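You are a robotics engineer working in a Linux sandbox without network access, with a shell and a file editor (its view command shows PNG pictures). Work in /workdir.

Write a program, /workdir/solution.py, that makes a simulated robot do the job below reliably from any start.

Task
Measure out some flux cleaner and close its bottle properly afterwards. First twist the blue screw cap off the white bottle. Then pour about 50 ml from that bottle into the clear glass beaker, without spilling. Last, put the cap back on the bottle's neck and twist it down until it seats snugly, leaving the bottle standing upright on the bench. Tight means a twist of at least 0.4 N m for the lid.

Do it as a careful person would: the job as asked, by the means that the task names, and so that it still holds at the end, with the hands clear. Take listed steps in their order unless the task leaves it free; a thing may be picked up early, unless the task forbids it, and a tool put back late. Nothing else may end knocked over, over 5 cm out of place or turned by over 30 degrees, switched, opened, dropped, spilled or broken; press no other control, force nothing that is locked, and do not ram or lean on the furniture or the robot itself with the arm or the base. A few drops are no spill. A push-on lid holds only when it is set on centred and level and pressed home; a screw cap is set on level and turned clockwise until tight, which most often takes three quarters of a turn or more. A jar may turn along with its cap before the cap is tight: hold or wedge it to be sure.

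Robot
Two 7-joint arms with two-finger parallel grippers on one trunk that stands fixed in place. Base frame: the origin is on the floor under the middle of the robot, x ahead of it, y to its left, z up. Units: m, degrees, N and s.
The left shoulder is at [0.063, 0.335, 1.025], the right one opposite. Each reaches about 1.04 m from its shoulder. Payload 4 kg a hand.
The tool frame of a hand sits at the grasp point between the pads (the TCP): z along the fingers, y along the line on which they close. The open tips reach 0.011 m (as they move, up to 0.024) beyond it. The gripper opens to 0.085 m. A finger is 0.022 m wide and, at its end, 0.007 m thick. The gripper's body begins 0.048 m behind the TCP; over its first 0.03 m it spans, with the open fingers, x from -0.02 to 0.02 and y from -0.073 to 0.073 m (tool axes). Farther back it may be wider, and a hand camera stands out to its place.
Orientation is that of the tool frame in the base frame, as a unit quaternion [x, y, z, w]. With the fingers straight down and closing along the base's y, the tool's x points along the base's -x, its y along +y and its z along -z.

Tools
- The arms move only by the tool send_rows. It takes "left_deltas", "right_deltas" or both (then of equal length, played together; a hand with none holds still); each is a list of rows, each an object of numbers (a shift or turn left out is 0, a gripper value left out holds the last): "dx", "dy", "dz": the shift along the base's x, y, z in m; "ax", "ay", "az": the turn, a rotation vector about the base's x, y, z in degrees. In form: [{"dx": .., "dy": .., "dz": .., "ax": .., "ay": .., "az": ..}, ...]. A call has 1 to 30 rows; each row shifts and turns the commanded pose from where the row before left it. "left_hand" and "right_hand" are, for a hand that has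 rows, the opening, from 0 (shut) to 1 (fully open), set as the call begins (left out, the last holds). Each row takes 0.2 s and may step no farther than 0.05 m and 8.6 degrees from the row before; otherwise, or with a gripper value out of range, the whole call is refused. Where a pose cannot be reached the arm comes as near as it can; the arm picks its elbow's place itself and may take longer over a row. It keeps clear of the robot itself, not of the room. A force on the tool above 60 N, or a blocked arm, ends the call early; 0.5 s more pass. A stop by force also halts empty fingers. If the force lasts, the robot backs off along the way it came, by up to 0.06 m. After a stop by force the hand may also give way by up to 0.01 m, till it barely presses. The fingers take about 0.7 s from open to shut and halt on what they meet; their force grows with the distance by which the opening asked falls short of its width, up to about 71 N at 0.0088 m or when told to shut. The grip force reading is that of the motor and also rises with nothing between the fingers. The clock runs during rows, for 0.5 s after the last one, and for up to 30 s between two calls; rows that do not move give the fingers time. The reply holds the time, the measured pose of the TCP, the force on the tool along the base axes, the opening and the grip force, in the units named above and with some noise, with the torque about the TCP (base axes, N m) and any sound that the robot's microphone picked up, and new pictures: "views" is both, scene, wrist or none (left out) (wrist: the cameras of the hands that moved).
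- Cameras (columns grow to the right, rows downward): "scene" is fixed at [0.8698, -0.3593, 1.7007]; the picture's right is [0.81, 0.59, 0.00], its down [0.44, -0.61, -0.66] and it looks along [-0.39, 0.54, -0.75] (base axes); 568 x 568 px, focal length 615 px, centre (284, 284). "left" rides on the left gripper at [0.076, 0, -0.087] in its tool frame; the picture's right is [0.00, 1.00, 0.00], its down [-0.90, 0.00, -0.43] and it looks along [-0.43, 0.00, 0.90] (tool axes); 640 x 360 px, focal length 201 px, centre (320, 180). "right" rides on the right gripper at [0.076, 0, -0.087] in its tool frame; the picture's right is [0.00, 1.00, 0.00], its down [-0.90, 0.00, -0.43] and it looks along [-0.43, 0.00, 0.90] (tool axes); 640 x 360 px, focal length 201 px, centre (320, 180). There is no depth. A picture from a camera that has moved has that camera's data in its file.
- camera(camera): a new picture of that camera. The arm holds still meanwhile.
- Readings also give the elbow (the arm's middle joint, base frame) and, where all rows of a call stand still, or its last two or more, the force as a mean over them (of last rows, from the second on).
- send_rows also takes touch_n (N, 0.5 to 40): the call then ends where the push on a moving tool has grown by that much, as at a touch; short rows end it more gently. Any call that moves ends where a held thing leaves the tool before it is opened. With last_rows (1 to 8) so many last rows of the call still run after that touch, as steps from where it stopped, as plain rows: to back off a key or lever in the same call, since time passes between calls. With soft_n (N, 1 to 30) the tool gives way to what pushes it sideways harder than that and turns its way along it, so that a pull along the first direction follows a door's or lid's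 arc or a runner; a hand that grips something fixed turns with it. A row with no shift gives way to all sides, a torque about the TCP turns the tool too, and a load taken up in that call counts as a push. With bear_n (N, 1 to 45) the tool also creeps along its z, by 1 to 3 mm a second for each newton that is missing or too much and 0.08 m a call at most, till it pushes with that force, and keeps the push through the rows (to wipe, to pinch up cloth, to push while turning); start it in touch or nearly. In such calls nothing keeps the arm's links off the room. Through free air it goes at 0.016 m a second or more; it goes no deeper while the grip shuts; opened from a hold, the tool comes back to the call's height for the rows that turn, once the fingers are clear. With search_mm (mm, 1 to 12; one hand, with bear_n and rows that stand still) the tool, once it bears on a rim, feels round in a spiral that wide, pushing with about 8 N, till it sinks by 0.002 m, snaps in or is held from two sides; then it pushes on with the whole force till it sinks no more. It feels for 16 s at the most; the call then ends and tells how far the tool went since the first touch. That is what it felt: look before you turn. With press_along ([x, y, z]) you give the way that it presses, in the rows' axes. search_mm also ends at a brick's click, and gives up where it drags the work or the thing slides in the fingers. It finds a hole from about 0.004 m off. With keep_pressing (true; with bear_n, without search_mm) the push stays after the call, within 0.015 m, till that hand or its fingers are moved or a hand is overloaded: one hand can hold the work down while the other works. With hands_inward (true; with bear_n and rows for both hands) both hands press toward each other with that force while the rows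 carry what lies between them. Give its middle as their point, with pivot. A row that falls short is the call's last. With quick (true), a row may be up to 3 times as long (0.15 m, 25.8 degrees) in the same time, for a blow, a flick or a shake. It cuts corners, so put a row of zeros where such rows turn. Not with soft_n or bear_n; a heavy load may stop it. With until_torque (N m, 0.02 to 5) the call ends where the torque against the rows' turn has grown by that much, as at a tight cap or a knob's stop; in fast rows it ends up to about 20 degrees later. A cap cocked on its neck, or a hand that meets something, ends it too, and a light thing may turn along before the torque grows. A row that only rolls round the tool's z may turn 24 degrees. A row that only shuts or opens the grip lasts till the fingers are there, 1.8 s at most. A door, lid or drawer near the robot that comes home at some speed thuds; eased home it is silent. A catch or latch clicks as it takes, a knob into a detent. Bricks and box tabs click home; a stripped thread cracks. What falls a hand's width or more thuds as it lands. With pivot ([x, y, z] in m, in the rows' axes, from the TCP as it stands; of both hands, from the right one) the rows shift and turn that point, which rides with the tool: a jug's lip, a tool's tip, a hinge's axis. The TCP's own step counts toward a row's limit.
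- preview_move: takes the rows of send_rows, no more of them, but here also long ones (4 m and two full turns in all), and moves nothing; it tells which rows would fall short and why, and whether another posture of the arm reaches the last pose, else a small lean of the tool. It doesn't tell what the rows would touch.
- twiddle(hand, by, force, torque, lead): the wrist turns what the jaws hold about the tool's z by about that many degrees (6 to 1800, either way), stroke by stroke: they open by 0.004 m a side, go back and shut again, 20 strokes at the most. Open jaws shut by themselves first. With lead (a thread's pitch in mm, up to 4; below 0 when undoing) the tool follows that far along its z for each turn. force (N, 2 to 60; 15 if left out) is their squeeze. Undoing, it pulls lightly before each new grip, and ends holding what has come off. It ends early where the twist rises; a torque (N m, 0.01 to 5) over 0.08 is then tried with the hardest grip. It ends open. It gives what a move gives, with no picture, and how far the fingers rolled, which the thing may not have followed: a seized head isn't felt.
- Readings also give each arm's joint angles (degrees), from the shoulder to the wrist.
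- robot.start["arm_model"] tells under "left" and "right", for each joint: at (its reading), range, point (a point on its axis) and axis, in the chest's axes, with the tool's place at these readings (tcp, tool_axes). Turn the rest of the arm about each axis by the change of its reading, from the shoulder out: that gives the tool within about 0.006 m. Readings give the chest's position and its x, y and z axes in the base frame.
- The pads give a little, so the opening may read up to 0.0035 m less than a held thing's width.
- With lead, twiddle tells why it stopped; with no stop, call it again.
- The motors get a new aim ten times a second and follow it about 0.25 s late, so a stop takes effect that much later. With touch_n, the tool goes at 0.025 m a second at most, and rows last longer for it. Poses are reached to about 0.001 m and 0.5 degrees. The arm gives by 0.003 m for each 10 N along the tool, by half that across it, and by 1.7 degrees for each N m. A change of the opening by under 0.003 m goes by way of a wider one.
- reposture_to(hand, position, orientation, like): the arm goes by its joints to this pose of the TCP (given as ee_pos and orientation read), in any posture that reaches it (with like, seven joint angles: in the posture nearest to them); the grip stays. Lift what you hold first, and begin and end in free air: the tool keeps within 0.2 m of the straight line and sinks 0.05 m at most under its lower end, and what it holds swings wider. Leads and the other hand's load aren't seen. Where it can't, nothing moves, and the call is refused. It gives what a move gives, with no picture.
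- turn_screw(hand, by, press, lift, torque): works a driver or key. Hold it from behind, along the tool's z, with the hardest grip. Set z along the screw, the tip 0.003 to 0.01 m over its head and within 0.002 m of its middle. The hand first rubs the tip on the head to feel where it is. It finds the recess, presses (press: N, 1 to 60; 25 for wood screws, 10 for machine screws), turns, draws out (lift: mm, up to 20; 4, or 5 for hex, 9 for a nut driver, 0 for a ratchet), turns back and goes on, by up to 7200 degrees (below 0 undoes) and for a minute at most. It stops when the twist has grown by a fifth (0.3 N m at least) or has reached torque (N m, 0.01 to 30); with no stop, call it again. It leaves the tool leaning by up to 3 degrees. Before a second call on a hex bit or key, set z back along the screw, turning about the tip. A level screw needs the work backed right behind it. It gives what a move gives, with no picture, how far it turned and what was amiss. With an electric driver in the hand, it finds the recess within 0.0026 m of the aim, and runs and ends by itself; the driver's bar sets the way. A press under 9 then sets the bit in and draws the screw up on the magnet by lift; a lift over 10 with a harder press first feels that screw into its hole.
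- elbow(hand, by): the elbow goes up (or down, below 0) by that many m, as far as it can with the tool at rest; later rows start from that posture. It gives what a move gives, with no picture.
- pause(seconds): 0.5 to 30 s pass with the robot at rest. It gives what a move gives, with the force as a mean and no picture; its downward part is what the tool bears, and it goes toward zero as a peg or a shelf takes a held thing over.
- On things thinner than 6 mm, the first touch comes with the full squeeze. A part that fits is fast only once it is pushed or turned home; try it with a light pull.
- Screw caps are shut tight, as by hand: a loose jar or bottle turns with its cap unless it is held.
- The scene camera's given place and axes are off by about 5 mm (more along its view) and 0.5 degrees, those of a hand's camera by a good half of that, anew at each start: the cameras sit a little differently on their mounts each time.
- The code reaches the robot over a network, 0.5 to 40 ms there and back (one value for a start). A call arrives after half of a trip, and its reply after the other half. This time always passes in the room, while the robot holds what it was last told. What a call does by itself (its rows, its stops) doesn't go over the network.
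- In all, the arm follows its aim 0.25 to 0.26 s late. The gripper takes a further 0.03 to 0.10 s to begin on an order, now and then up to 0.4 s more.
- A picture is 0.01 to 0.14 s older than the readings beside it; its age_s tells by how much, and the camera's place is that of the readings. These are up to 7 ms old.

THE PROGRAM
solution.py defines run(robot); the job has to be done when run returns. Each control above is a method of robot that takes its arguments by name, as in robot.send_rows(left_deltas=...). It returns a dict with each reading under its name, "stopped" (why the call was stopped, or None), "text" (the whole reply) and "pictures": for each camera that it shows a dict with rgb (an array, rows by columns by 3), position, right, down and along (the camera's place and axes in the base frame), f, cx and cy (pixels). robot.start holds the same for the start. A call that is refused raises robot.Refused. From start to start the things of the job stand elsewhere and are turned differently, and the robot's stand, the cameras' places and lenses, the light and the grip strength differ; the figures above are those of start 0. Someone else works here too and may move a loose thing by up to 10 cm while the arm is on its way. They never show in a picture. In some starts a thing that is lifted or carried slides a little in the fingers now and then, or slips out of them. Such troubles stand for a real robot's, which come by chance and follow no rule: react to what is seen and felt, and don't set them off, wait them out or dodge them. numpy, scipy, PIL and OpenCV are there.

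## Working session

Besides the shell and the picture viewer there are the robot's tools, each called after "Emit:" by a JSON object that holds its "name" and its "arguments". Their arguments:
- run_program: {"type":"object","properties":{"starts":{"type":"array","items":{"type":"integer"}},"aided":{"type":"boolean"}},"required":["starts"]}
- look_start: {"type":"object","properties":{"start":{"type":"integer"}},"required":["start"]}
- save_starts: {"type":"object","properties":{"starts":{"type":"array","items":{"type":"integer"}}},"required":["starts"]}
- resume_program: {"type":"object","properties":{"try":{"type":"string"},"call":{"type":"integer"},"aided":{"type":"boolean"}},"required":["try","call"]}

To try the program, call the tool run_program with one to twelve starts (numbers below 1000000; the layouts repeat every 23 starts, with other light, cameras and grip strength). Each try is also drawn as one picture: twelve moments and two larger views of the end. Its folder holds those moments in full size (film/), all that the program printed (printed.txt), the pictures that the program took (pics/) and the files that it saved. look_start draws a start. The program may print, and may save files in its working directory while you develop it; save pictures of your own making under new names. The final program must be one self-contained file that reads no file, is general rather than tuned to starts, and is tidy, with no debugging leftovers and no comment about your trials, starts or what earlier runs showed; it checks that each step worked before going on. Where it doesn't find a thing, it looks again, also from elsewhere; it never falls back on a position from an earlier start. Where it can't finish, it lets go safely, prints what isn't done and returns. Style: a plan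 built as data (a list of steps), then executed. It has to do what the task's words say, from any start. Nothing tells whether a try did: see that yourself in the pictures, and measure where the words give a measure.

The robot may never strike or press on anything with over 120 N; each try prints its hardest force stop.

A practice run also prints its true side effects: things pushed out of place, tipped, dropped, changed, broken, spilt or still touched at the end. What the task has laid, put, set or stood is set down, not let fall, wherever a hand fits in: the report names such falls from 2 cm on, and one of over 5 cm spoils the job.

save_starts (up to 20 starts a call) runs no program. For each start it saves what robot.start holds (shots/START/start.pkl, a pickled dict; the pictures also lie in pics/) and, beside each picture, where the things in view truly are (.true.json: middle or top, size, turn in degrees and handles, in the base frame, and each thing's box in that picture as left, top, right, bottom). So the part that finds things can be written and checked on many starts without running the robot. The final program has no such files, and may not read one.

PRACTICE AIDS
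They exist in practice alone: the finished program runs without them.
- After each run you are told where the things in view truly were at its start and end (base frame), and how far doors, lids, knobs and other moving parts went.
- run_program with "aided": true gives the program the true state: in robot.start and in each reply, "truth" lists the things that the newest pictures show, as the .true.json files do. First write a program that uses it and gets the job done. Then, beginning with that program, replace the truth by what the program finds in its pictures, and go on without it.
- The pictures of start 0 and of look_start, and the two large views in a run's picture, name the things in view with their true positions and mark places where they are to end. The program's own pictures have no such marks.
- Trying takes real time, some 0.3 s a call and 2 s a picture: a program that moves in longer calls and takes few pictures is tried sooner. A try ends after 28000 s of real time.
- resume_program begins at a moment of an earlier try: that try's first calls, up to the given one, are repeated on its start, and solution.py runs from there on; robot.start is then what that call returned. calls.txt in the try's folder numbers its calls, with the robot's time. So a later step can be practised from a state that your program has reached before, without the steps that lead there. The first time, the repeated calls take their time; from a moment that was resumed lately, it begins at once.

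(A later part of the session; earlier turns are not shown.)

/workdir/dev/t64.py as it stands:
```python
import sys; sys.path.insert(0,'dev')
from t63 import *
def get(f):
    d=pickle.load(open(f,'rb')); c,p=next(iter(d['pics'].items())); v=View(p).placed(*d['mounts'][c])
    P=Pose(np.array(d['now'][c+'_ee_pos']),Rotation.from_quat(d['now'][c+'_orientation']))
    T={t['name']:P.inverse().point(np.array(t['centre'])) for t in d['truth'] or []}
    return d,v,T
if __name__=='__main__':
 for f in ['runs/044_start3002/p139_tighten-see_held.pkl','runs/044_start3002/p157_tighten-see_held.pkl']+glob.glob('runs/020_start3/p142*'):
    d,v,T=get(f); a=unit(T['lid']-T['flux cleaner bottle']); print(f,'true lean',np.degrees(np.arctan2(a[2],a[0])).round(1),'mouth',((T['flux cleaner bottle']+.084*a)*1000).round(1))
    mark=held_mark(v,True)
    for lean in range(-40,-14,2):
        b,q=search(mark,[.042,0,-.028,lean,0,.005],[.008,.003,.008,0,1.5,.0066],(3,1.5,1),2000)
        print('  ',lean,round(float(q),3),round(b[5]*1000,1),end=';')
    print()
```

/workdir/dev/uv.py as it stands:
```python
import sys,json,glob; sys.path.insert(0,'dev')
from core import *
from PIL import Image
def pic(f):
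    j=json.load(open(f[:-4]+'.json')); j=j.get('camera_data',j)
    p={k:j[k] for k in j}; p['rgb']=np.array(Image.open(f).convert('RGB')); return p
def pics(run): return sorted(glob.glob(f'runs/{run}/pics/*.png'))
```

```bash
cd /workdir && cmp solution.py dev/core.py && wc -l solution.py && sed -n 1,420p dev/core.py
```

```text
1550 solution.py
"""Uncap the flux cleaner, pour 50 ml into the beaker, and screw the cap back on.

One hand, the holder, grips the bottle from the side throughout. The other, the
capper, twists the cap off, keeps it during the pour and screws it on again.
Things are found by fitting their outlines to the pictures. The liquid is poured
in doses, and its level in the beaker is read after each. A bottle that slides in
the fingers is gripped afresh, one that falls over while capped is stood up, and a
cap that falls onto the bench is picked up again.
"""
import copy
import itertools
from contextlib import suppress
from typing import NamedTuple

import cv2
import numpy as np
from scipy.ndimage import binary_fill_holes, maximum_filter
from scipy.spatial.transform import Rotation

# The job. The last dose aims a little short, since what is too much cannot be taken back.
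TARGET_ML, AIM_ML, DOSE_ML, SHORT_ML, OVER_ML = 50.0, 48.5, 30.0, 3.5, 7.0
TIGHT_NM = 0.7

# The things; heights count from a thing's foot.
BENCH = 0.9
WORK_ZONE, CAP_ZONE = ((0.45, 1.3), (-0.5, 0.55)), ((0.42, 1.0), (-0.7, 0.7))
BODY_R, BODY_H, NECK_R, RING_H, MOUTH_H = 0.034, 0.115, 0.0141, 0.15, 0.168
CAP_R, CAP_LOW, CAP_MID, CAP_TOP, CAP_AREA = 0.0168, 0.155, 0.163, 0.1706, 0.0009
BEAKER_R, BEAKER_H = 0.0348, 0.094
LIQUID_R, LIQUID_FLOOR = 0.0333, 0.0015
SPRAY_R, SPRAY_H = 0.065, 0.23

# The liquid: a bottle of this weight begins to pour at this tilt.
FULL_N, FULL_TILT, ML_PER_DEGREE, N_PER_ML = 2.44, 80.7, 15.2, 0.00775

# How the bottle is held and carried.
GRIP_H, GRIP_PITCH, LEAN_RANGE = 0.088, 12.0, 18.0
LOW, HIGH = 0.05, 0.115
VIEW_TILT, VIEW_BACK, WORK_TILT = 60.0, 0.072, 22.0

# Grips (height, lean) on a fallen bottle: those that can stand it up, and those that can only move it.
STANDING_GRIPS = [(0.098, lean) for lean in (-40, -30, -20, -10, 0)]
MOVING_GRIPS = [(0.06, 12), (0.06, 25), (0.025, 42), (0.022, 56)]

# The cap: the fingers' opening round it, its height over its seat when just off the thread,
# and how far beyond the TCP its middle is held.
CAP_OPENING, CAP_LOOSE, CAP_DEPTH = 0.62, 0.003, 0.0155

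# The robot. HAND covers a hand with balls (x, y, z, radius) in its tool frame.
UP = np.array([0.0, 0.0, 1.0])
SIDE = {'left': 1, 'right': -1}
OTHER = {'left': 'right', 'right': 'left'}
SHOULDER = {hand: np.array([0.06, 0.335 * side, 1.025]) for hand, side in SIDE.items()}
LOOKOUTS = [(0.54, 0.15, 1.22, 10), (0.56, 0.25, 1.26, 0), (0.46, 0.13, 1.34, 0)]
CAP_LOOKOUTS = [(0.55, 0.4, 1.25, -30, 20), (0.66, 0.44, 1.24, -35, 35), (0.47, 0.34, 1.29, -22, 20)]
PARKED, WAITING_WITH_CAP = (0.47, 0.38, 1.27, -20), (0.73, 0.49, 1.18, -40)
MEETING_POSTURE = [-25, 55, -50, 65, -45, 60, 95]
UPPER_ARM, FOREARM, WRIST = 0.4208, 0.3143, 0.3095
EMPTY_GAP, FINGER_TIP = 0.012, 0.0213
HAND = np.array(
    [(0, side * y, z, r) for side in (-1, 1) for y, z, r in (
        (0.048, 0, 0.014), (0.056, -0.03, 0.017), (0.055, -0.06, 0.02), (0.04, -0.085, 0.026))]
    + [(0, 0, -0.085, 0.036), (0, 0, -0.125, 0.042), (-0.028, 0, -0.115, 0.03),
       (0.085, 0, -0.105, 0.025), (0.055, 0.025, -0.165, 0.025), (0.055, -0.025, -0.165, 0.025)]
    + [(0, 0, z, 0.048) for z in (-0.17, -0.215, -0.26, -0.31)])


class Trouble(Exception):
    """A step did not work."""


class FellShort(Trouble):
    """An arm did not get to its pose."""


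class Slipped(Trouble):
    """The bottle is no longer held well enough to go on."""


# ---------------------------------------------------------------- geometry

class Pose(NamedTuple):
    p: np.ndarray
    R: Rotation

    def point(self, local):
        return self.p + self.R.apply(local)

    def shifted(self, by):
        return Pose(self.p + by, self.R)

    def inverse(self):
        return Pose(-self.R.inv().apply(self.p), self.R.inv())


def unit(v):
    return v / np.linalg.norm(v, axis=-1, keepdims=True)


def flat(yaw):
    return np.stack([np.cos(np.radians(yaw)), np.sin(np.radians(yaw)), np.zeros_like(yaw)], -1)


def heading(v):
    return np.degrees(np.arctan2(v[1], v[0]))


def turn(axis, degrees):
    return Rotation.from_rotvec(np.asarray(axis) * np.radians(degrees))


def facing(y, z):
    """The tool's orientation with the fingers along z, closing as nearly along y as can be."""
    y = unit(y - z * (y @ z))
    return Rotation.from_matrix(np.c_[np.cross(y, z), y, z])


def distance(a, b):
    return np.linalg.norm(a - b)


# ---------------------------------------------------------------- seeing

class View:
    """A picture, its camera, and the layers in which outlines are sought."""

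    def __init__(self, picture):
        self.place = np.array(picture['position'])
        self.axes = np.array([picture['right'], picture['down'], picture['along']])
        self.f = picture['f']
        self.centre = np.array([picture['cx'], picture['cy']]) - 0.5
        rgb = np.asarray(picture['rgb'], np.float32)
        light = rgb.mean(2)
        white = np.maximum(np.median(rgb[light >= np.median(light)], axis=0), 1)
        red, green, blue = np.moveaxis(rgb / white, 2, 0)
        grey = light / white.mean()
        self.layers = {'grey': grey, 'blue': blue - red, 'ring': 0.6 * (blue - red - grey),
                       'tint': np.log((blue + 0.05) / ((red + green) / 2 + 0.05))}
        self.blurred = {}

    def placed(self, place, axes):
        view = copy.copy(self)
        view.place, view.axes = place, axes
        return view

    def moved(self, pose):
        """This view in the frame in which its own frame has the given pose."""
        return self.placed(pose.point(self.place), pose.R.apply(self.axes))

    def pixels(self, points):
        local = (points - self.place) @ self.axes.T
        return self.centre + self.f * local[..., :2] / np.maximum(local[..., 2:], 1e-3)

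    def shows(self, points):
        return (abs(self.pixels(points) - self.centre) < self.centre).all(-1)

    def read(self, layer, pixels, blur):
        if (layer, blur) not in self.blurred:
            self.blurred[layer, blur] = cv2.GaussianBlur(self.layers[layer], (0, 0), blur)
        return cv2.remap(self.blurred[layer, blur], pixels.astype(np.float32), None,
                         cv2.INTER_LINEAR, borderMode=cv2.BORDER_REPLICATE)

    def fill(self, layer, lines, low, high):
        """How far, from 0 to 1, the layer lies between low and high along the lines."""
        value = self.read(layer, self.pixels(lines), 0.8)
        return np.clip((value - low) / (high - low), 0, 1) * self.shows(lines)

    def blue_patches(self):
        """Each pixel's number among the blue patches, or 0."""
        return cv2.connectedComponents(np.uint8(binary_fill_holes(self.layers['tint'] > 0.3)))[1]

    def across(self, layer, lines, width, at):
        """The layer beside the lines; +1 is inside an outline that runs anticlockwise."""
        pixels = self.pixels(lines)
        middle, step = (pixels[:, 1:] + pixels[:, :-1]) / 2, np.diff(pixels, axis=1)
        normal = step[..., ::-1] * [1, -1] / (np.linalg.norm(step, axis=-1, keepdims=True) + 1e-9)
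        return [self.read(layer, middle + k * width * normal, 0.6 * width) for k in at]

    def edge(self, layer, lines, width):
        inner, outer = self.across(layer, lines, width, (1, -1))
        return (inner - outer) / np.sqrt(abs(inner - outer) + 0.08)

    def groove(self, lines, width):
        """How clearly a dark line runs along the lines, from -1 to 1."""
        inner, middle, outer = self.across('grey', lines, width, (1, 0, -1))
        depth = (inner + outer) / 2 - abs(inner - outer) / 4 - middle
        return np.tanh(depth / (0.035 * (inner + outer) + 0.01))


class Lathe:
    """Outlines, as a view sees them, of a round thing in many trial poses at once."""

    def __init__(self, view, feet, axes=UP):
        self.foot, self.axis = feet[:, None], np.broadcast_to(axes, feet.shape)[:, None]
        towards = view.place - self.foot
        self.height = (towards * self.axis).sum(-1, keepdims=True)
        level = towards - self.height * self.axis
        self.range = np.linalg.norm(level, axis=-1, keepdims=True) + 1e-9
        self.front = level / self.range
        self.right = np.cross(self.axis, self.front)

    def arc(self, h, r, start, end, pieces):
        """Part of a circle; angle 0 is on the side that looks lowest."""
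        angle = np.radians(np.linspace(start, end, pieces + 1))[:, None]
        low = np.sign(self.height - h) * self.front
        return self.foot + h * self.axis + r * (np.cos(angle) * low + np.sin(angle) * self.right)

    def flanks(self, h0, r0, h1, r1, pieces):
        """The right and the left outline of a cone."""
        h, r = np.linspace(h0, h1, pieces + 1)[:, None], np.linspace(r0, r1, pieces + 1)[:, None]
        cos = np.clip((r + (r1 - r0) / (h1 - h0) * (self.height - h)) / self.range, -1, 1)
        middle = self.foot + h * self.axis + r * cos * self.front
        aside = r * np.sqrt(1 - cos * cos) * self.right
        return middle + aside, (middle - aside)[:, ::-1]


def search(mark, guess, spread, widths, draws=1500):
    """The values within guess +- spread with the best mark, going from blurred to sharp."""
    rng = np.random.default_rng(0)
    guess, spread = np.asarray(guess, float), np.asarray(spread, float)
    pool = np.vstack([guess, guess + spread * rng.uniform(-1, 1, (draws, len(spread)))])
    for width in widths:
        marks = mark(pool, width)
        for _ in range(8):
            best = np.argsort(-marks)[:30]
            pool, marks = pool[best], marks[best]
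            a, b, c = pool[rng.integers(30, size=(3, 200))]
            stir = 0.008 * width * spread * rng.normal(size=a.shape) * rng.random((200, 1))
            young = np.clip(a + 0.8 * (b - c) + stir, guess - spread, guess + spread)
            pool, marks = np.vstack([pool, young]), np.r_[marks, mark(young, width)]
    return pool[marks.argmax()], marks.max()


def mean_of(marks):
    return np.hstack(marks).mean(1)


def fit_mount(views):
    """How far a hand's camera sits from its given place, told by the open finger pads."""
    y = 0.0425
    pad = [np.linspace([-0.011, y, -0.024], [-0.011, y, 0.0072], 15),
           np.linspace([-0.008, y, 0.0102], [0.007, y, 0.0102], 9),
           np.linspace([0.0088, y + 0.001, 0.0091], [0.0088, y + 0.005, 0.0091], 6)]
    lines = [line[::-1] for line in pad] + [line * [1, -1, 1] for line in pad]

    def mark(shifts, width):
        return -mean_of([view.edge('grey', line - shifts[:, None], width)
                         for view in views for line in lines])
    return search(mark, [0, 0, 0], [0.012] * 3, (3, 1.5, 1), 600)


def body_marks(view, lathe, width, near):
    """The blue ring under the neck, the shoulder, and the body's outline from near or far."""
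    if near:
        body = lathe.arc(0.116, 0.0338, 55, 100, 6), lathe.arc(0.116, 0.0338, -100, -55, 6)
    else:
        body = lathe.flanks(0.098, BODY_R, BODY_H, BODY_R, 6)
    sides = lathe.flanks(0.122, 0.0309, 0.143, 0.017, 8) + body
    return ([view.edge('ring', lathe.arc(RING_H, 0.0167, -80, 80, 20), width)]
            + [view.edge('grey', side, width) for side in sides])


def neck_marks(view, lathe, width):
    return [-view.edge('ring', lathe.arc(0.1518, NECK_R, -80, 80, 20), width),
            -view.edge('grey', lathe.arc(0.1674, 0.0126, 0, 360, 24), width)]


def cap_marks(view, lathe, width):
    """The cap seen from the side."""
    lines = (lathe.arc(CAP_TOP, 0.0165, 100, 260, 16), lathe.arc(CAP_LOW, 0.0165, -70, 70, 14),
             *lathe.flanks(0.1565, CAP_R, 0.169, CAP_R, 8))
    return [view.edge('blue', line, width) for line in lines]


def fit_standing(view, foot, spread, capped):
    """The foot of the bottle that stands on the bench, and the mark of that fit."""
    def mark(feet, width):
        lathe = Lathe(view, feet)
        top = cap_marks if capped else neck_marks
        return mean_of(body_marks(view, lathe, width, False) + top(view, lathe, width))
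    return search(mark, foot, [spread, spread, 0.001], (4, 2, 1), 3000)


def leaning(lean, roll):
    """The bottle's axis in the holder's tool frame."""
    lean, roll = np.radians(lean), np.radians(roll)
    return unit(np.stack([np.cos(lean), roll, np.sin(lean)], -1))


def fit_held(view, capped, play=0.0):
    """The held bottle's mouth, lean, roll and the cap's height over its seat; and the mark."""
    def mark(trial, width):
        axes = leaning(trial[:, 3], trial[:, 4])
        feet = trial[:, :3] - RING_H * axes
        top = cap_marks if capped else neck_marks
        unlikely = 0.003 * np.maximum(abs(trial[:, 3] + GRIP_PITCH) - 8, 0)
        return mean_of(body_marks(view, Lathe(view, feet, axes), width, True)
                       + top(view, Lathe(view, feet + trial[:, 5:] * axes, axes), width)) - unlikely
    rough, _ = search(mark, [0.046, 0, -0.014, -GRIP_PITCH, 0, 0.45 * play],
                      [0.024, 0.003, 0.028, LEAN_RANGE, 1.5, 0.55 * play], (6, 3, 1.5), 4000)
    best, quality = search(mark, rough, [0.0008, 0.0005, 0.0015, 10, 1, 0.3 * play], (1.5, 1), 2500)
    return best[:3] + (MOUTH_H - RING_H) * leaning(*best[3:5]), *best[3:], quality


def fit_cap_lift(view, seat):
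    """How high the cap that the capper holds is over that seat, and the mark of that fit."""
    def mark(lifts, width):
        return mean_of(cap_marks(view, Lathe(view, seat + (CAP_MID - lifts) * UP, -UP), width))
    (lift,), quality = search(mark, [0.008], [0.008], (3, 1.5), 200)
    return lift, quality


def fit_loose_cap(view, middle, axes, spread):
    """The middle and the axis of a cap near that place; axes gives the axis for a yaw."""
    def mark(trial, width):
        axis = axes(trial[:, 3])
        lathe = Lathe(view, trial[:, :3] - CAP_MID * axis, axis)
        ends = [view.edge('tint', lathe.arc(h, CAP_R, 0, 360, 32), width) for h in (CAP_LOW, CAP_TOP)]
        sides = [view.edge('tint', side, width) for side in lathe.flanks(CAP_LOW, CAP_R, CAP_TOP, CAP_R, 3)]
        return mean_of([np.maximum(*ends)] + sides)
    best, _ = search(mark, [*middle, 0], [*spread, 180], (4, 2, 1), 4000)
    return best[:3], axes(best[3])


def cap_overlap(view, middle, axis):
    """How well, from 0 to 1, such a cap covers the blue patches that it meets in the view."""
    lathe, patches = Lathe(view, (middle - CAP_MID * axis)[None], axis), view.blue_patches()
    rims = np.hstack([lathe.arc(h, CAP_R, 0, 360, 32) for h in (CAP_LOW, CAP_TOP)])
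    outline = cv2.convexHull(np.int32(8 * view.pixels(rims)))
    drawn = cv2.fillConvexPoly(np.zeros_like(patches), outline, 1, shift=3) > 0
    met = np.isin(patches, patches[drawn]) & (patches > 0)
    return (met & drawn).sum() / max(1, (met | drawn).sum())


def fit_fallen_cap(view, near):
    """The middle and the axis of a cap that lies on the bench: on its side or, in doubt, flat."""
    return max((fit_loose_cap(view, np.r_[near[:2], BENCH + height], axes, [0.025, 0.025, 0.001])
                for height, axes in ((CAP_MID - CAP_LOW, lambda yaw: UP), (CAP_R, flat))),
               key=lambda fit: cap_overlap(view, *fit) + 0.07 * fit[1][2])


def hollowness(view, middle):
    """How many times brighter the rim is than the middle of the face that a cap turns to the hand."""
    lathe = Lathe(view, (middle + CAP_MID * UP)[None], -UP)
    rim, inside = (view.read('grey', view.pixels(lathe.arc(CAP_TOP, r, -110, 110, 24)), 0.8)
                   for r in (0.015, 0.002))
    return np.median(rim) / np.median(inside)


def cap_sign(view, feet):
    """How much each place looks like a blue patch of the cap's size."""
    patches, rays = view.blue_patches(), feet + 0.012 * UP - view.place
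    column, row = np.clip(view.pixels(view.place + rays), 0, 2 * view.centre).astype(int).T
    size = np.bincount(patches.ravel())[patches[row, column]]
    area = size * abs(rays @ view.axes[2]) ** 3 / np.linalg.norm(rays, axis=1)
    spot = Lathe(view, feet).arc(0.012, 0.009, 0, 360, 6)
    return (view.fill('tint', spot, 0.2, 0.4).mean(1)
            * np.exp(-(np.log(area / view.f ** 2 / CAP_AREA + 1e-9) / 0.7) ** 4))


def bottle_sign(view, feet):
    """How much each place looks like a blue cap on a white body."""
    lathe = Lathe(view, feet)
    cap = view.fill('blue', lathe.arc(0.165, 0.009, 0, 360, 6), 0, 0.25).mean(1)
    around = view.fill('blue', lathe.arc(0.165, 0.032, 60, 300, 8), 0, 0.25).mean(1)
    body = np.hstack([lathe.arc(h, r, -50, 50, 3)
                      for h, r in ((0.13, 0.026), (BODY_H, BODY_R), (0.1, BODY_R), (0.03, BODY_R))])
    white = view.fill('grey', body, 0.6, 0.9) * (1 - view.fill('blue', body, 0, 0.25))
    return cap * white.mean(1) ** 2 * (1 - 0.6 * around)


def outline_mark(views, feet, axes, width):
    """How well the capped bottle's outline fits in the views, whichever way it points."""
    def mark(view):
        lathe = Lathe(view, feet, axes)
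        body, shoulder, cap = ([view.edge(layer, side, width).mean(1) for side in lathe.flanks(*cone)]
                               for layer, cone in (('grey', (0.008, BODY_R, BODY_H, BODY_R, 8)),
                                                   ('grey', (0.122, 0.0309, 0.143, 0.017, 3)),
                                                   ('blue', (0.1565, CAP_R, 0.169, CAP_R, 2))))
        return np.minimum(*body) / 2 + sum(shoulder + cap) / 8
    return sum(map(mark, views)) / len(views)


def fit_lying(views, mouth, yaw, spread, swing):
    """The mouth and the heading of the bottle that lies on the bench, and the mark of that fit."""
    def mark(trial, width):
        axes = flat(trial[:, 2])
        middles = np.insert(trial[:, :2], 2, BENCH + BODY_R, axis=1)
        return outline_mark(views, middles - MOUTH_H / 2 * axes, axes, width)
    middle = mouth - MOUTH_H / 2 * flat(yaw)
    (x, y, yaw), _ = search(mark, [*middle[:2], yaw], [spread, spread, swing], (8, 5), 30000)
    fits = [search(mark, [x, y, yaw + about], [0.03, 0.03, 20], (5, 3, 2)) for about in (0, 180)]
    (x, y, yaw), quality = max(fits, key=lambda fit: fit[1])
    return np.array([x, y, BENCH + BODY_R]) + MOUTH_H / 2 * flat(yaw), yaw, quality


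def rim_mark(view, feet, width):
    return np.maximum(view.groove(Lathe(view, feet).arc(BEAKER_H, BEAKER_R, 0, 360, 28), width), -0.3).mean(1)


def beaker_sign(view, feet, width=2.0):
    """How much each place looks like the beaker's dark rim over the dark ring in its floor."""
    ring = Lathe(view, feet).arc(0, 0.0245, 0, 360, 16)
    floor = np.maximum(view.groove(ring, 1.3 * width), -0.3).mean(1)
    rim = rim_mark(view, feet, width)
    return 0.4 * rim + 0.2 * floor + 0.4 * np.minimum(rim, floor + 0.15)


def spray_sign(view, feet):
    """How much each place looks like the spray bottle's blue shoulder under its orange collar."""
    shoulder, collar = (feet[:, None] + np.linspace(*heights, 6)[:, None] * UP
                        for heights in ((0.09, 0.148), (0.162, 0.178)))
    return view.fill('blue', shoulder, 0, 0.25).mean(1) * view.fill('blue', collar, -0.05, -0.3).mean(1)


def bare_sign(view, feet):
    """How plain and empty the bench looks round each place."""
    lathe = Lathe(view, feet)
    rings = np.hstack([lathe.arc(0, r, 0, 360, 18) for r in (0.012, 0.03, 0.048, 0.066)])
    grey = view.read('grey', view.pixels(rings), 0.8)
```

```bash
cd /workdir && cat dev/t69.py; cat dev/t46.py
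```

```text
import sys,pickle,re,os; sys.path.insert(0,'dev')
from t64 import *
def new(view,seat):
    def mark(t,width): return mean_of(cap_marks(view,Lathe(view,seat+CAP_MID*UP+t*[1,1,-1],-UP),width))
    b,q=search(mark,[0,0,0.0085],[0.004,0.002,0.007],(3,1.5),2000)
    return b,q
cases=[]
for f in sorted(glob.glob('runs/*/p*see_cap.pkl')):
    run=f.split('/')[1]; n=int(re.search(r'/p(\d+)',f)[1])
    if int(run[:3])<17: continue
    l=[l for l in open(f'runs/{run}/log.txt') if f' {n} see_cap' in l]
    m=l and re.search(r'see_cap lift (\S+) q (\S+) seat \[(.*?)\] cap \[(.*?)\] true \[(.*?)\]',l[0])
    if not m: continue
    seat,cap,true=(np.array(m[i].split(),float)/1000 for i in (3,4,5))
    d,v,T=get(f); H=d['H']; P={h:Pose(np.array(d['now'][h+'_ee_pos']),Rotation.from_quat(d['now'][h+'_orientation'])) for h in SIDE}
    cases.append((f'{run} {n}',v.moved(P[H]).moved(P[OTHER[H]].inverse()),seat,cap,true))
R='runs/052_start4009/pics/'; s=pickle.load(open('runs/053_start4009/state.pkl','rb'))
P={h:Pose(np.array(s[h+'_ee_pos']),Rotation.from_quat(s[h+'_orientation'])) for h in SIDE}
nom=View(pic(R+'189_left.png')).moved(P['left'].inverse()); sh=np.array([-0.0054,-0.00226,0.004])
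for x in (-.001,0,.001): cases.append(('4009',View(pic(R+'189_left.png')).placed(nom.place+sh,nom.axes).moved(P['left']).moved(P['right'].inverse()),np.array([-1.12,.14,25.8])/1000,np.array([x,0,0]),np.array([1.42,-.44,13.6])/1000))
out=[]
for name,v,seat,cap,true in cases:
    st=np.r_[cap[:2],seat[2]]; lo,qo=fit_cap_lift(v,st); b,q=new(v,st)
    off=(cap[:2]+b[:2]-seat[:2])*1000
    out.append((lo*1000,qo,b[2]*1000,q,(seat[2]-true[2])*1000,*off,*((cap[:2]+b[:2]-true[:2])*1000)))
    if abs(lo-b[2])>.0015 or q<.2 or 4.5<b[2]*1000<11: print(name,np.round(out[-1],2))
a=np.array(out); np.save('dev/caps.npy',a); print(len(a),'q pct',np.percentile(a[:,3],[0,5,50]).round(2),np.histogram(a[:,2],np.arange(0,17))[0])
print('lift err',np.nanpercentile(a[:,2]-a[:,4],[0,5,50,95,100]).round(1),'xy err',np.nanmean(a[:,7:],0).round(2),np.nanstd(a[:,7:],0).round(2))
on=a[:,2]<7
print('seen offset when on',a[on,5:7].mean(0).round(2),a[on,5:7].std(0).round(2)); print('missed: |offset|',np.percentile(np.linalg.norm(a[~on,5:7]-a[on,5:7].mean(0),axis=1),[0,10,50,90]).round(2))
import sys; sys.path.insert(0,'dev')
from uv import *
import re
run=sys.argv[1]
B={140:(.779,-.07),141:(.954,-.223),142:(.646,.058),143:(.837,-.073),144:(.831,-.052),145:(.909,.193),146:(.687,-.012),147:(.957,-.022),148:(.873,.041),149:(.804,-.281),150:(.843,.031),151:(.951,-.126)}
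tiles=[]
for s,b in B.items():
    foot=np.r_[b,BENCH]; cand=[]
    for f in pics(f'{run}_start{s}'):
        if 'scene' in f: continue
        p=pic(f)
        tilt=np.degrees(np.arcsin(abs(p['right'][2])))
        if 50<tilt<64 and np.linalg.norm(np.array(p['position'])-foot)<0.3: cand.append((f,p))
    f,p=cand[-1]; v=View(p)
    shift,_=search(lambda t,w: rim_mark(v,foot+t,w),[0,0,0],[.004,.004,.004],(2,1.5),400)
    c=v.pixels(foot+0.02*UP); k=4; h=48
    M=np.array([[k,0,-k*(c[0]-h)],[0,k,-k*(c[1]-h)]],float)
    im=cv2.warpAffine(p['rgb'],M,(2*h*k,2*h*k),flags=cv2.INTER_CUBIC).astype(np.float32)
    im=np.clip((im-im.mean((0,1)))*2.5+140,0,255).astype(np.uint8)
    for ml,col in((40,(255,255,0)),(60,(255,0,0))):
        z=LIQUID_FLOOR+ml*1e-6/(np.pi*LIQUID_R**2)
        px=v.pixels(Lathe(v,(foot+shift)[None]).arc(z,LIQUID_R,0,360,36))[0]
        for q in px@M[:,:2].T+M[:,2]: cv2.circle(im,tuple(int(round(x)) for x in q),1,col,-1)
    cv2.putText(im,f"{s} "+re.search(r'about \d+',open(f'runs/{run}_start{s}/printed.txt').read())[0],(5,20),0,.6,(0,0,255),2)
    tiles.append(im)
Image.fromarray(np.vstack([np.hstack(tiles[i:i+4]) for i in(0,4,8)])).save('dev/levels.png')
```

```bash
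cd /workdir && sed -n 420,960p dev/core.py
```

```text
    grey = view.read('grey', view.pixels(rings), 0.8)
    return np.exp(-np.ptp(grey, axis=1) / (0.25 * grey.mean(1) + 0.01)) * view.shows(rings).all(1)


def scan(views, sign, shun=(), zone=WORK_ZONE):
    """The place on the bench where the views together show the sign best, and their sum there."""
    x, y = (np.arange(*span, 0.003) for span in zone)
    grid = np.stack(np.broadcast_arrays(x[:, None], y, BENCH), -1)
    charts = [np.concatenate([sign(view, rows.reshape(-1, 3)) for rows in np.array_split(grid, 12)])
              .reshape(grid.shape[:2]).clip(0) for view in views]
    total = sum(maximum_filter(chart, 9) for chart in charts)
    for place in shun:
        total[np.linalg.norm(grid - place, axis=-1) < 0.04] = 0
    best = np.unravel_index((total + 0.2 * sum(charts) * (total > 0)).argmax(), total.shape)
    return grid[best], total[best]


def find_standing(views):
    """The capped bottle's foot, and how clearly its outline or its colours show it standing."""
    spot, strength = scan(views, bottle_sign)
    foot, outline = search(lambda feet, width: outline_mark(views, feet, UP, width),
                           spot, [0.02, 0.02, 0], (5, 3, 2))
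    return foot, max(outline, (strength - 1) / 4)


class Gauge:
    """Reads the beaker's level against a close view of it while it was empty."""
    HEIGHTS = np.arange(0.0035, 0.045, 0.0001)

    def __init__(self, view, foot):
        self.foot = foot
        steady, self.clear = self.steady(view)
        self.offset = foot - steady
        self.empty = self.profile(view, foot)

    def steady(self, view):
        """The foot, shifted across the line of sight till the rim fits this view."""
        across = np.array([unit(np.cross(self.foot - view.place, UP)), UP])
        shift, quality = search(lambda trial, width: rim_mark(view, self.foot + trial @ across, width),
                                [0, 0], [0.003, 0.003], (2, 1.5), 200)
        return self.foot + shift @ across, quality

    def profile(self, view, foot):
        lines = Lathe(view, foot + self.HEIGHTS[:, None] * UP).arc(0, LIQUID_R, 0, 360, 90)
        inner, outer = view.across('tint', lines, 2, (1, -1))
        return np.tanh((inner - outer) / 0.05).mean(1)

    def in_place(self, view):
        return self.steady(view)[1] > 0.6 * self.clear

    def millilitres(self, view):
        """What the beaker holds, or None if no tinted surface shows."""
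        rise = self.profile(view, self.steady(view)[0] + self.offset) - self.empty
        if rise.max() < 0.2:
            return None
        level = np.average(self.HEIGHTS, weights=np.maximum(rise - 0.75 * rise.max(), 0))
        return np.pi * LIQUID_R ** 2 * (level - LIQUID_FLOOR) * 1e6


# ---------------------------------------------------------------- planning

class Hold:
    """How the bottle lies in the holder's tool frame, and the hand's poses that follow from it."""

    def __init__(self, mouth=None, lean=-GRIP_PITCH):
        self.lean, self.axis = lean, leaning(lean, 0.0)
        self.mouth = self.axis * (MOUTH_H - GRIP_H) - 0.002 * UP if mouth is None else mouth

    def is_firm(self):
        """Whether the pads lie well on the straight part of the body."""
        below_mouth = self.mouth @ self.axis
        outwards = (self.mouth - below_mouth * self.axis)[2]
        return (MOUTH_H - below_mouth < BODY_H - 0.007 and outwards < 0.009
                and abs(self.lean + GRIP_PITCH) < 13)

    def pose(self, mouth, yaw, tilt=0.0):
        fingers = turn(flat(yaw - 90), self.lean).apply(flat(yaw))
        R = turn(flat(yaw), tilt) * facing(flat(yaw - 90), fingers)
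        return Pose(mouth - R.apply(self.mouth), R)

    def upright(self, foot, yaw, up=0.0):
        return self.pose(np.r_[foot[:2], BENCH + MOUTH_H + up], yaw)

    def approach(self, foot, yaw):
        """The way to a standing bottle: high behind it, level behind it, and round it."""
        at = self.upright(foot, yaw)
        return [at.shifted(-0.11 * flat(yaw) + 0.145 * UP), at.shifted(-0.08 * flat(yaw) + 0.017 * UP), at]

    def pouring(self, beaker, yaw, side, tilt, back=0.0, up=0.0):
        """The lip over the beaker, as low as the rim and the things on the bench allow."""
        forward, cos, sin = flat(yaw - 90 * side), np.cos(np.radians(tilt)), np.sin(np.radians(tilt))
        height = (BODY_R - NECK_R) * sin + max(BEAKER_H + 0.005 + 0.045 * cos, LOW + MOUTH_H * cos)
        lip = np.r_[beaker[:2], BENCH + height + up] - 0.007 * forward - (0.008 + back) * flat(yaw)
        return self.pose(lip - NECK_R * (forward * cos - UP * sin), yaw, side * tilt)

    def lying(self, mouth, yaw, roll):
        """The hand over a bottle that lies with its neck towards yaw, rolled about it."""
        R = turn(flat(yaw), roll) * turn(flat(yaw + 90), 90) * self.pose(mouth, yaw).R
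        return Pose(mouth - R.apply(self.mouth), R)

    def balls(self, pose):
        middles = self.mouth - np.outer([0.012, 0.055, 0.085, 0.115, 0.145], self.axis)
        return np.vstack([hand_balls(pose), np.c_[pose.point(middles), [0.018, 0.036, 0.036, 0.036, 0.04]]])

    def capping(self, pose, above):
        """The capper's pose on the bottle's axis, closing the same way as the holder."""
        axis = pose.R.apply(self.axis)
        return Pose(pose.point(self.mouth) + above * axis, facing(pose.R.apply([0, -1, 0]), -axis))


def hand_balls(pose):
    return np.c_[pose.point(HAND[:, :3]), HAND[:, 3]]


def strain(hand, pose):
    """The cost of a pose for an arm with its elbow up: 0 is easy, infinite is out of reach."""
    fingers = pose.R.apply(UP)
    wrist = pose.p - WRIST * fingers - SHOULDER[hand]
    reach, out = np.linalg.norm(wrist), unit(wrist)
    if not 0.27 < reach < 0.722:
        return np.inf
    along = (UPPER_ARM ** 2 - FOREARM ** 2 + reach ** 2) / (2 * reach)
    elbow = along * out + np.sqrt(UPPER_ARM ** 2 - along ** 2) * unit(UP - out * out[2])
    bend = np.degrees(np.arccos(np.clip(unit(wrist - elbow) @ fingers, -1, 1)))
    if bend > 110:
        return np.inf
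    return (max(0, reach - 0.66, 0.33 - reach) / 0.05) ** 2 + (max(0, bend - 85) / 25) ** 2


def crowding(balls, things):
    """The cost of the balls' nearness to things that stand about as (foot, radius, height)."""
    balls, gap = np.vstack(balls), np.inf
    for foot, radius, height in things:
        aside = np.linalg.norm(balls[:, :2] - foot[:2], axis=1) - radius
        above = balls[:, 2] - BENCH - height
        apart = np.where((aside > 0) & (above > 0), np.hypot(aside, above), np.maximum(aside, above))
        gap = min(gap, (apart - balls[:, 3]).min())
    return np.inf if gap < 0.006 else (max(0, 0.05 - gap) / 0.015) ** 2


def cheapest(options):
    return min(options, key=lambda option: option[0])


def plan_grasp(hand, hold, foot, things):
    """The cost and the yaw of the best way to the standing bottle."""
    def option(off):
        yaw = heading(foot - SHOULDER[hand]) + off
        high, near, at = hold.approach(foot, yaw)
        poses = [high, near, at, at.shifted(HIGH * UP), near.shifted((at.p - near.p) / 2),
                 near.shifted((high.p - near.p) / 3)]
        return (max(strain(hand, pose) for pose in poses) + (off / 40) ** 2
                + crowding([hand_balls(pose) for pose in poses], things)), yaw
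    return cheapest(option(off) for off in range(-75, 76, 5))


def plan_place(hand, hold, foot, things):
    """The place nearest to that foot at which the held bottle can be put down, and the yaw."""
    def option(place):
        cost, yaw = plan_grasp(hand, hold, place, things)
        return cost + crowding([np.r_[place[:2], BENCH + 0.05, BODY_R]], things), (place, yaw)
    for away in (0, 0.015, 0.03, 0.05, 0.08, 0.11):
        angles = range(0, 360, 30) if away else [0]
        cost, best = cheapest(option(foot + away * flat(angle)) for angle in angles)
        if cost < np.inf:
            return best
    raise Trouble('there is no free place for the bottle')


def plan_pour(hand, hold, beaker, things):
    """The cost, the yaw and the side of the best way to pour."""
    def option(off, side):
        yaw = heading(beaker - SHOULDER[hand]) + off
        poses = [hold.pouring(beaker, yaw, side, tilt, VIEW_BACK, HIGH - LOW) for tilt in (0, 30, VIEW_TILT)]
        poses += [hold.pouring(beaker, yaw, side, *how) for how in ((VIEW_TILT, VIEW_BACK), (72,), (88,))]
        return (max(strain(hand, pose) for pose in poses) + (off / 40) ** 2 + 0.5 * (side != SIDE[hand])
                + crowding([hold.balls(pose) for pose in poses], things)), (yaw, side)
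    return cheapest(option(off, side) for off in range(-60, 61, 10) for side in (1, -1))


def plan_work(hand, hold, things):
    """The cost, the mouth's place and the yaw at which the capper best reaches the cap."""
    side, tilt = SIDE[hand], np.radians(WORK_TILT)

    def option(x, y, off):
        mouth = np.array([x, side * y, BENCH + 0.07 + MOUTH_H * np.cos(tilt) + BODY_R * np.sin(tilt)])
        yaw = heading(mouth - SHOULDER[hand]) + side * off
        pose = hold.pose(mouth, yaw, side * WORK_TILT)
        return (strain(hand, pose) + strain(OTHER[hand], hold.capping(pose, 0.06)) + (off / 40) ** 2
                + ((0.7 - x) / 0.04) ** 2 + crowding([hold.balls(pose)], things)), (mouth, yaw)
    return cheapest(option(x, y, off) for x in (0.58, 0.62, 0.66, 0.68, 0.7)
                    for y in np.arange(-0.3, 0.11, 0.05) for off in (-30, -15, 0, 15))


def drawn_back(pose):
    return pose.shifted(pose.R.apply(-0.07 * UP) + 0.04 * UP)


def swung_up(hand, pose):
    """The pose with the whole arm raised about its shoulder and drawn in a little."""
    yaw = heading(pose.p - SHOULDER[hand])
    swing = turn(flat(yaw - 90), 25)
    return Pose(SHOULDER[hand] + swing.apply(pose.p - SHOULDER[hand]) - 0.1 * flat(yaw), swing * pose.R)


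def plan_lying(hand, hold, mouth, yaw, things):
    """The cost and the roll of the best way down to a lying bottle."""
    def option(roll):
        at = hold.lying(mouth, yaw, roll)
        cost = max(strain(hand, at), strain(hand, drawn_back(at))) + (roll / 16) ** 2
        if cost < np.inf:
            cost += crowding([hand_balls(at), hand_balls(drawn_back(at))], things)
        return cost, roll
    return cheapest(option(roll) for roll in range(-24, 25, 8))


def plan_rescue(mouth, yaw, things, grips):
    """The cost, the hand, the hold and the roll with which a lying bottle is best gripped."""
    def option(hand, height, lean):
        hold = Hold(leaning(lean, 0.0) * (MOUTH_H - height) + 0.005 * UP, lean)
        cost, roll = plan_lying(hand, hold, mouth, yaw, things)
        return cost + ((lean + GRIP_PITCH) / 20) ** 2, (hand, hold, roll)
    return cheapest(option(hand, *grip) for hand in SIDE for grip in grips)


def plan_pick(hand, middle, axis, things):
    """The cost and the pose of the best grip from above on the fallen cap, and its free face there."""
    def option(yaw, pitch):
        R = turn(flat(yaw), pitch) * facing(flat(yaw), -UP)
        fingers, face = R.apply(UP), R.inv().apply(axis)
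        face *= np.sign(face @ [-0.1, 0, 1])
        height = max(middle[2] - 0.008, BENCH + 0.002 + 0.011 * np.hypot(*fingers[:2]))
        at = Pose(np.r_[middle[:2] + 0.012 * fingers[:2], height] - FINGER_TIP * fingers, R)
        cost = max(strain(hand, at), strain(hand, drawn_back(at))) if face[0] < 0.6 else np.inf
        if cost < np.inf:
            cost += crowding([hand_balls(at), hand_balls(drawn_back(at))], things)
        return cost + (pitch / 15) ** 2 + (top_posture(hand, at)[6] / 120) ** 4, (at, face)
    yaws = range(0, 360, 15) if axis[2] else heading(axis) + np.array([-90, 90])
    return cheapest(option(yaw, pitch) for yaw in yaws for pitch in range(-50, 51, 10))


def plan_pass(giver, middle, face, things):
    """The poses of the giver, and of the taker who comes to that face with its fingers crosswise."""
    def option(y, yaw, roll, way):
        place, fingers = np.array([0.7, y, BENCH + 0.3]), flat(SIDE[giver] * yaw)
        takes = Pose(place - CAP_DEPTH * fingers, turn(fingers, roll) * facing(UP, fingers))
        R = takes.R * facing(np.cross(face, [0, way, 0]), -face).inv()
        gives = Pose(place - R.apply(middle), R)
        cost = strain(giver, gives) + strain(OTHER[giver], takes.shifted(-0.07 * fingers))
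        if cost < np.inf:
            cost += (crowding([hand_balls(gives), hand_balls(takes)], things)
                     + min(3, crowding([np.r_[place[:2], BENCH, 0.03]], things)))
        return cost - gives.R.apply([1, 0, 0])[2] - takes.R.apply([1, 0, 0])[2], (gives, takes)
    return cheapest(option(y, yaw, roll, way) for y in (0, -0.1, 0.1) for yaw in (45, 60, 75, 90)
                    for roll in range(0, 360, 45) for way in (1, -1))[1]


def likeliest_spot(guess, misses):
    """Where between the fingers the cap's middle most likely is, given where it is not."""
    spots = guess + np.mgrid[-20:21, -8:9].reshape(2, -1).T * 0.0002
    odds = np.exp(-0.5 * (((spots - guess) / [0.001, 0.0004]) ** 2).sum(1))
    for miss in misses:
        odds *= 1 - 0.8 * np.exp(-0.5 * (np.linalg.norm(spots - miss, axis=1) / 0.0008) ** 4)
    return spots[odds.argmax()]


def side_posture(hand, yaw):
    """Joint angles, roughly, of an arm that grips from the side with its elbow up."""
    return [-SIDE[hand] * yaw - 15, 30, -20, 115, 0, -40, 15]


def top_posture(hand, pose):
    """Joint angles, roughly, of an arm that grips from above with its elbow up."""
    yaw = heading(pose.p - SHOULDER[hand])
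    camera = heading(turn(UP, -yaw).apply(pose.R.apply([1, 0, 0])))
    return [-SIDE[hand] * yaw, 30, 0, 70, 0, 30, -SIDE[hand] * camera]


def lookout(hand, x, y, z, inward, pitch=44):
    """A pose over the front of the bench from which the hand's camera sees all of it."""
    side = SIDE[hand]
    R = turn(UP, -side * inward) * turn([0, 1, 0], -pitch) * Rotation.from_quat([0, 1, 0, 0])
    return Pose(np.array([x, side * y, z]), R)


# ---------------------------------------------------------------- moving

class Arms:
    """The robot's controls, with each move checked."""

    def __init__(self, robot):
        self.robot, self.now, self.mounts = robot, robot.start, {}

    def call(self, control, **arguments):
        self.now = getattr(self.robot, control)(**arguments)
        return self.now

    def pose(self, hand):
        return Pose(np.array(self.now[hand + '_ee_pos']), Rotation.from_quat(self.now[hand + '_orientation']))

    def gap(self, hand):
        return self.now[hand + '_finger_gap']

    def wrist(self, hand):
        return self.now[hand + '_joint angles'][6]

    def weigh(self, hand, seconds):
        return -self.call('pause', seconds=seconds)[hand + '_mean force'][2]

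    def scene(self):
        return View(self.robot.camera(camera='scene')['pictures']['scene'])

    def look(self, hand):
        """A new view from the hand's camera, in that hand's tool frame."""
        self.call('pause', seconds=0.5)
        view = View(self.robot.camera(camera=hand)['pictures'][hand])
        if hand in self.mounts:
            return view.placed(*self.mounts[hand])
        return view.moved(self.pose(hand).inverse())

    def look_out(self, hand):
        """A new view from the hand's camera, in the base frame."""
        return self.look(hand).moved(self.pose(hand))

    def grip(self, hand, opening):
        self.call('send_rows', **{hand + '_deltas': [{}] * 4, hand + '_hand': opening})

    def why_stopped(self, hand, gap):
        """What stopped the last move, if anything; the fingers had that gap before it."""
        if self.gap(hand) < gap - 0.005 or 'left the tool' in (self.now['stopped'] or ''):
            raise Slipped(f'what the {hand} hand held has slipped')
        return self.now['stopped']

    def play(self, hand, poses, step, angle, batch=30, **options):
        """Send the hand through the poses, checking its hold after each batch of rows; gives any stop."""
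        rows, last, gap = [], self.pose(hand), self.gap(hand)
        for pose in poses:
            shift, spin = pose.p - last.p, np.degrees((pose.R * last.R.inv()).as_rotvec())
            count = int(max(np.linalg.norm(shift) / step, np.linalg.norm(spin) / angle)) + 1
            row = dict(zip(('dx', 'dy', 'dz', 'ax', 'ay', 'az'), (np.r_[shift, spin] / count).tolist()))
            rows, last = rows + [row] * count, pose
        for first in range(0, len(rows), batch):
            self.call('send_rows', **{hand + '_deltas': rows[first:first + batch]}, **options)
            if self.why_stopped(hand, gap):
                break
        return self.now['stopped']

    def move(self, hand, poses, step=0.02, angle=4.0, batch=30):
        """Go through the poses, and make up for any give that the arm had at the outset."""
        wanted = poses[-1]
        for way, near in ((poses, 0.002), ([wanted], 0.008)):
            stop = self.play(hand, way, step, angle, batch)
            if stop:
                raise Trouble(stop)
            reached = self.pose(hand)
            if distance(reached.p, wanted.p) < near and (reached.R * wanted.R.inv()).magnitude() < 8 * near:
                return
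        raise FellShort(f'the {hand} hand fell short of its pose')

    def feel(self, hand, pose, force, step=0.003):
        """Go slowly towards the pose; tells whether the hand touched something on the way."""
        return self.play(hand, [pose], step, 2.0, touch_n=force) is not None

    def reposture(self, hand, pose, like):
        """Go to the pose by the joints or, where the arm finds no such way, by a roll and a line."""
        gap = self.gap(hand)
        try:
            self.call('reposture_to', hand=hand, position=pose.p.tolist(),
                      orientation=pose.R.as_quat().tolist(), like=like)
        except self.robot.Refused:
            self.roll_to(hand, like[6])
            return self.move(hand, [pose])
        if self.why_stopped(hand, gap):
            raise Trouble(self.now['stopped'])

    def raise_elbow(self, hand):
        """Bring a sagging elbow up again, which keeps the wrist off its limits."""
        if abs(self.now[hand + '_joint angles'][2]) > 40:
            self.call('elbow', hand=hand, by=0.2)

    def roll_to(self, hand, wrist):
        """Roll the hand about its fingers till its last joint reads so."""
        pose = self.pose(hand)
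        angles = np.linspace(0, SIDE[hand] * (wrist - self.wrist(hand)), 5)[1:]
        self.move(hand, [Pose(pose.p, pose.R * turn(UP, angle)) for angle in angles], angle=8.0)


# ---------------------------------------------------------------- the job

class Job:
    def __init__(self, robot):
        self.arms = Arms(robot)
        self.holder = self.capper = None
        self.bottle = self.beaker = self.spray = None    # their feet on the bench
        self.yaw = None                                  # of the holder, where the bottle stood
        self.hold = self.neck = Hold()                   # the bottle in the holder
        self.cap = None                                  # the cap's middle in the capper
        self.fallen_cap = None                           # where it lies on the bench
        self.free_wrist = None                           # the capper's last joint before twisting
        self.repostured = set()                          # arms that have left their first posture
        self.lookouts = itertools.cycle(LOOKOUTS)
        self.gauge = None
        self.poured = 0.0                                # ml in the beaker
        self.onset = None                                # the tilt at which pouring began
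        self.holding = self.has_cap = self.opened = False
        self.capped = True

    # Finding things.

    def things(self, with_beaker=True):
        """What the holder has to keep clear of."""
        waiting = lookout(self.capper, *WAITING_WITH_CAP).point([0.03, 0, -0.04]) if self.has_cap else None
        things = [(self.spray, SPRAY_R, SPRAY_H), (waiting, 0.085, 0.5), (self.fallen_cap, 0.06, 0.02),
                  (self.beaker if with_beaker else None, BEAKER_R + 0.008, BEAKER_H + 0.002)]
        return [thing for thing in things if thing[0] is not None]

    def all_views(self):
        return [self.arms.scene()] + [self.arms.look_out(hand) for hand in SIDE]

    def calibrate(self, hand):
        start = self.arms.robot.start
        pose = Pose(np.array(start[hand + '_ee_pos']), Rotation.from_quat(start[hand + '_orientation']))
        view = self.arms.look(hand)
        first = View(start['pictures'][hand]).moved(pose.inverse()).placed(view.place, view.axes)
        shift, quality = fit_mount([first, view])
        self.arms.mounts[hand] = view.place + shift * (quality > 0.2), view.axes

    def spot_bottle(self, views):
        foot, strength = scan(views, bottle_sign)
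        if strength > 0.55:
            self.bottle = foot
        return strength > 0.55

    def spot_beaker(self, views, shun=(), least=0.4):
        foot, strength = scan(views, beaker_sign, shun)
        if strength > least:
            self.beaker = foot
        return strength > least

    def beaker_has_moved(self):
        before = self.beaker
        return self.spot_beaker(self.all_views(), least=0.8) and distance(before, self.beaker) > 0.025

    def spot_spray(self, views):
        foot, strength = scan(views, spray_sign)
        if strength > 0.8:
            self.spray = foot

    def go_to_lookout(self):
        """Bring both hands' cameras over the bench, each time to another place."""
        where = next(self.lookouts)
        for hand in sorted(self.repostured):
            self.park(hand)
        for hand in SIDE:
            with suppress(FellShort):
                self.arms.move(hand, [lookout(hand, *where)], 0.04, 8.0)
            if hand not in self.arms.mounts:
                self.calibrate(hand)

    def survey(self):
        arms, views = self.arms, [View(self.arms.robot.start['pictures']['scene'])]
        for _ in LOOKOUTS:
            self.go_to_lookout()
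            views = (views or [arms.scene()]) + [arms.look_out(hand) for hand in SIDE]
            if self.spot_bottle(views) and self.spot_beaker(views):
                return self.spot_spray(views)
            views = []
        raise Trouble('the bottle or the beaker is not to be seen')

    def find_bottle_again(self):
        """Look over the bench for the capped bottle, and stand it up if it has fallen over."""
        for _ in range(7):
            self.go_to_lookout()
            views = self.all_views()
            self.spot_spray(views)
            self.spot_beaker(views, least=0.8)
            foot, standing = find_standing(views)
            mouth, yaw, lying = fit_lying(views, self.bottle, 0, 0.4, 200)
            if lying > max(standing, 0.24):
                self.rescue(mouth, yaw, views)
            elif standing > 0.16:
                self.bottle = foot
                return
        raise Trouble('the bottle is not seen standing upright')

    def see_standing(self, spread):
        """Find the bottle near where it is thought to stand; gives how far off it was."""
        foot, quality = fit_standing(self.arms.look_out(self.holder), self.bottle, spread, self.capped)
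        if quality < 0.2:
            return np.inf
        off, self.bottle = distance(foot[:2], self.bottle[:2]), np.r_[foot[:2], BENCH]
        return off

    def holds_body(self):
        return abs(self.arms.gap(self.holder) - 2 * BODY_R) < 0.0055

    def see_held(self, view=None, play=0.0):
        """Find how the bottle lies in the fingers now; gives the cap's height over its seat."""
        for _ in range(2):
            mouth, lean, _, lift, quality = fit_held(view or self.arms.look(self.holder), self.capped, play)
            if quality > 0.21:
                break
            view = None
        if quality <= 0.21 or not self.holds_body():
            raise Slipped('the bottle has slipped in the fingers')
        self.hold, self.neck = Hold(mouth * [1, 0, 1], lean), Hold(mouth, lean)
        return lift

    def check_cap(self):
        if self.arms.gap(self.capper) < 0.028:
            raise Slipped('the cap has slipped out of the fingers')

    def cap_seat(self):
        """Where the middle of the seated cap would be, in the capper's tool frame."""
        seat = self.arms.pose(self.holder).point(self.neck.mouth + (CAP_MID - MOUTH_H) * self.neck.axis)
        return self.arms.pose(self.capper).inverse().point(seat)

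    def see_cap(self):
        """Find how deep in the fingers the cap is that touches the bottle; gives its lift."""
        view = self.arms.look_out(self.holder).moved(self.arms.pose(self.capper).inverse())
        seat = np.r_[self.cap[:2], self.cap_seat()[2]]
        lift, quality = fit_cap_lift(view, seat)
        if quality < 0.07:
            return np.inf
        self.cap = seat - lift * UP
        return lift

    # Taking the bottle and putting it down.

    def choose_hands(self):
        def cost(hand):
            return (plan_grasp(hand, Hold(), self.bottle, self.things())[0]
                    + plan_pour(hand, Hold(), self.beaker, self.things(False))[0]
                    + plan_work(hand, Hold(), self.things())[0]
                    - 3 * (hand == self.holder))
        if self.holder is None or not self.opened:
            self.holder = min(SIDE, key=cost)
        self.capper = OTHER[self.holder]

    def park(self, hand):
        """Take the hand out of the way; with the cap, it waits over the bench."""
```

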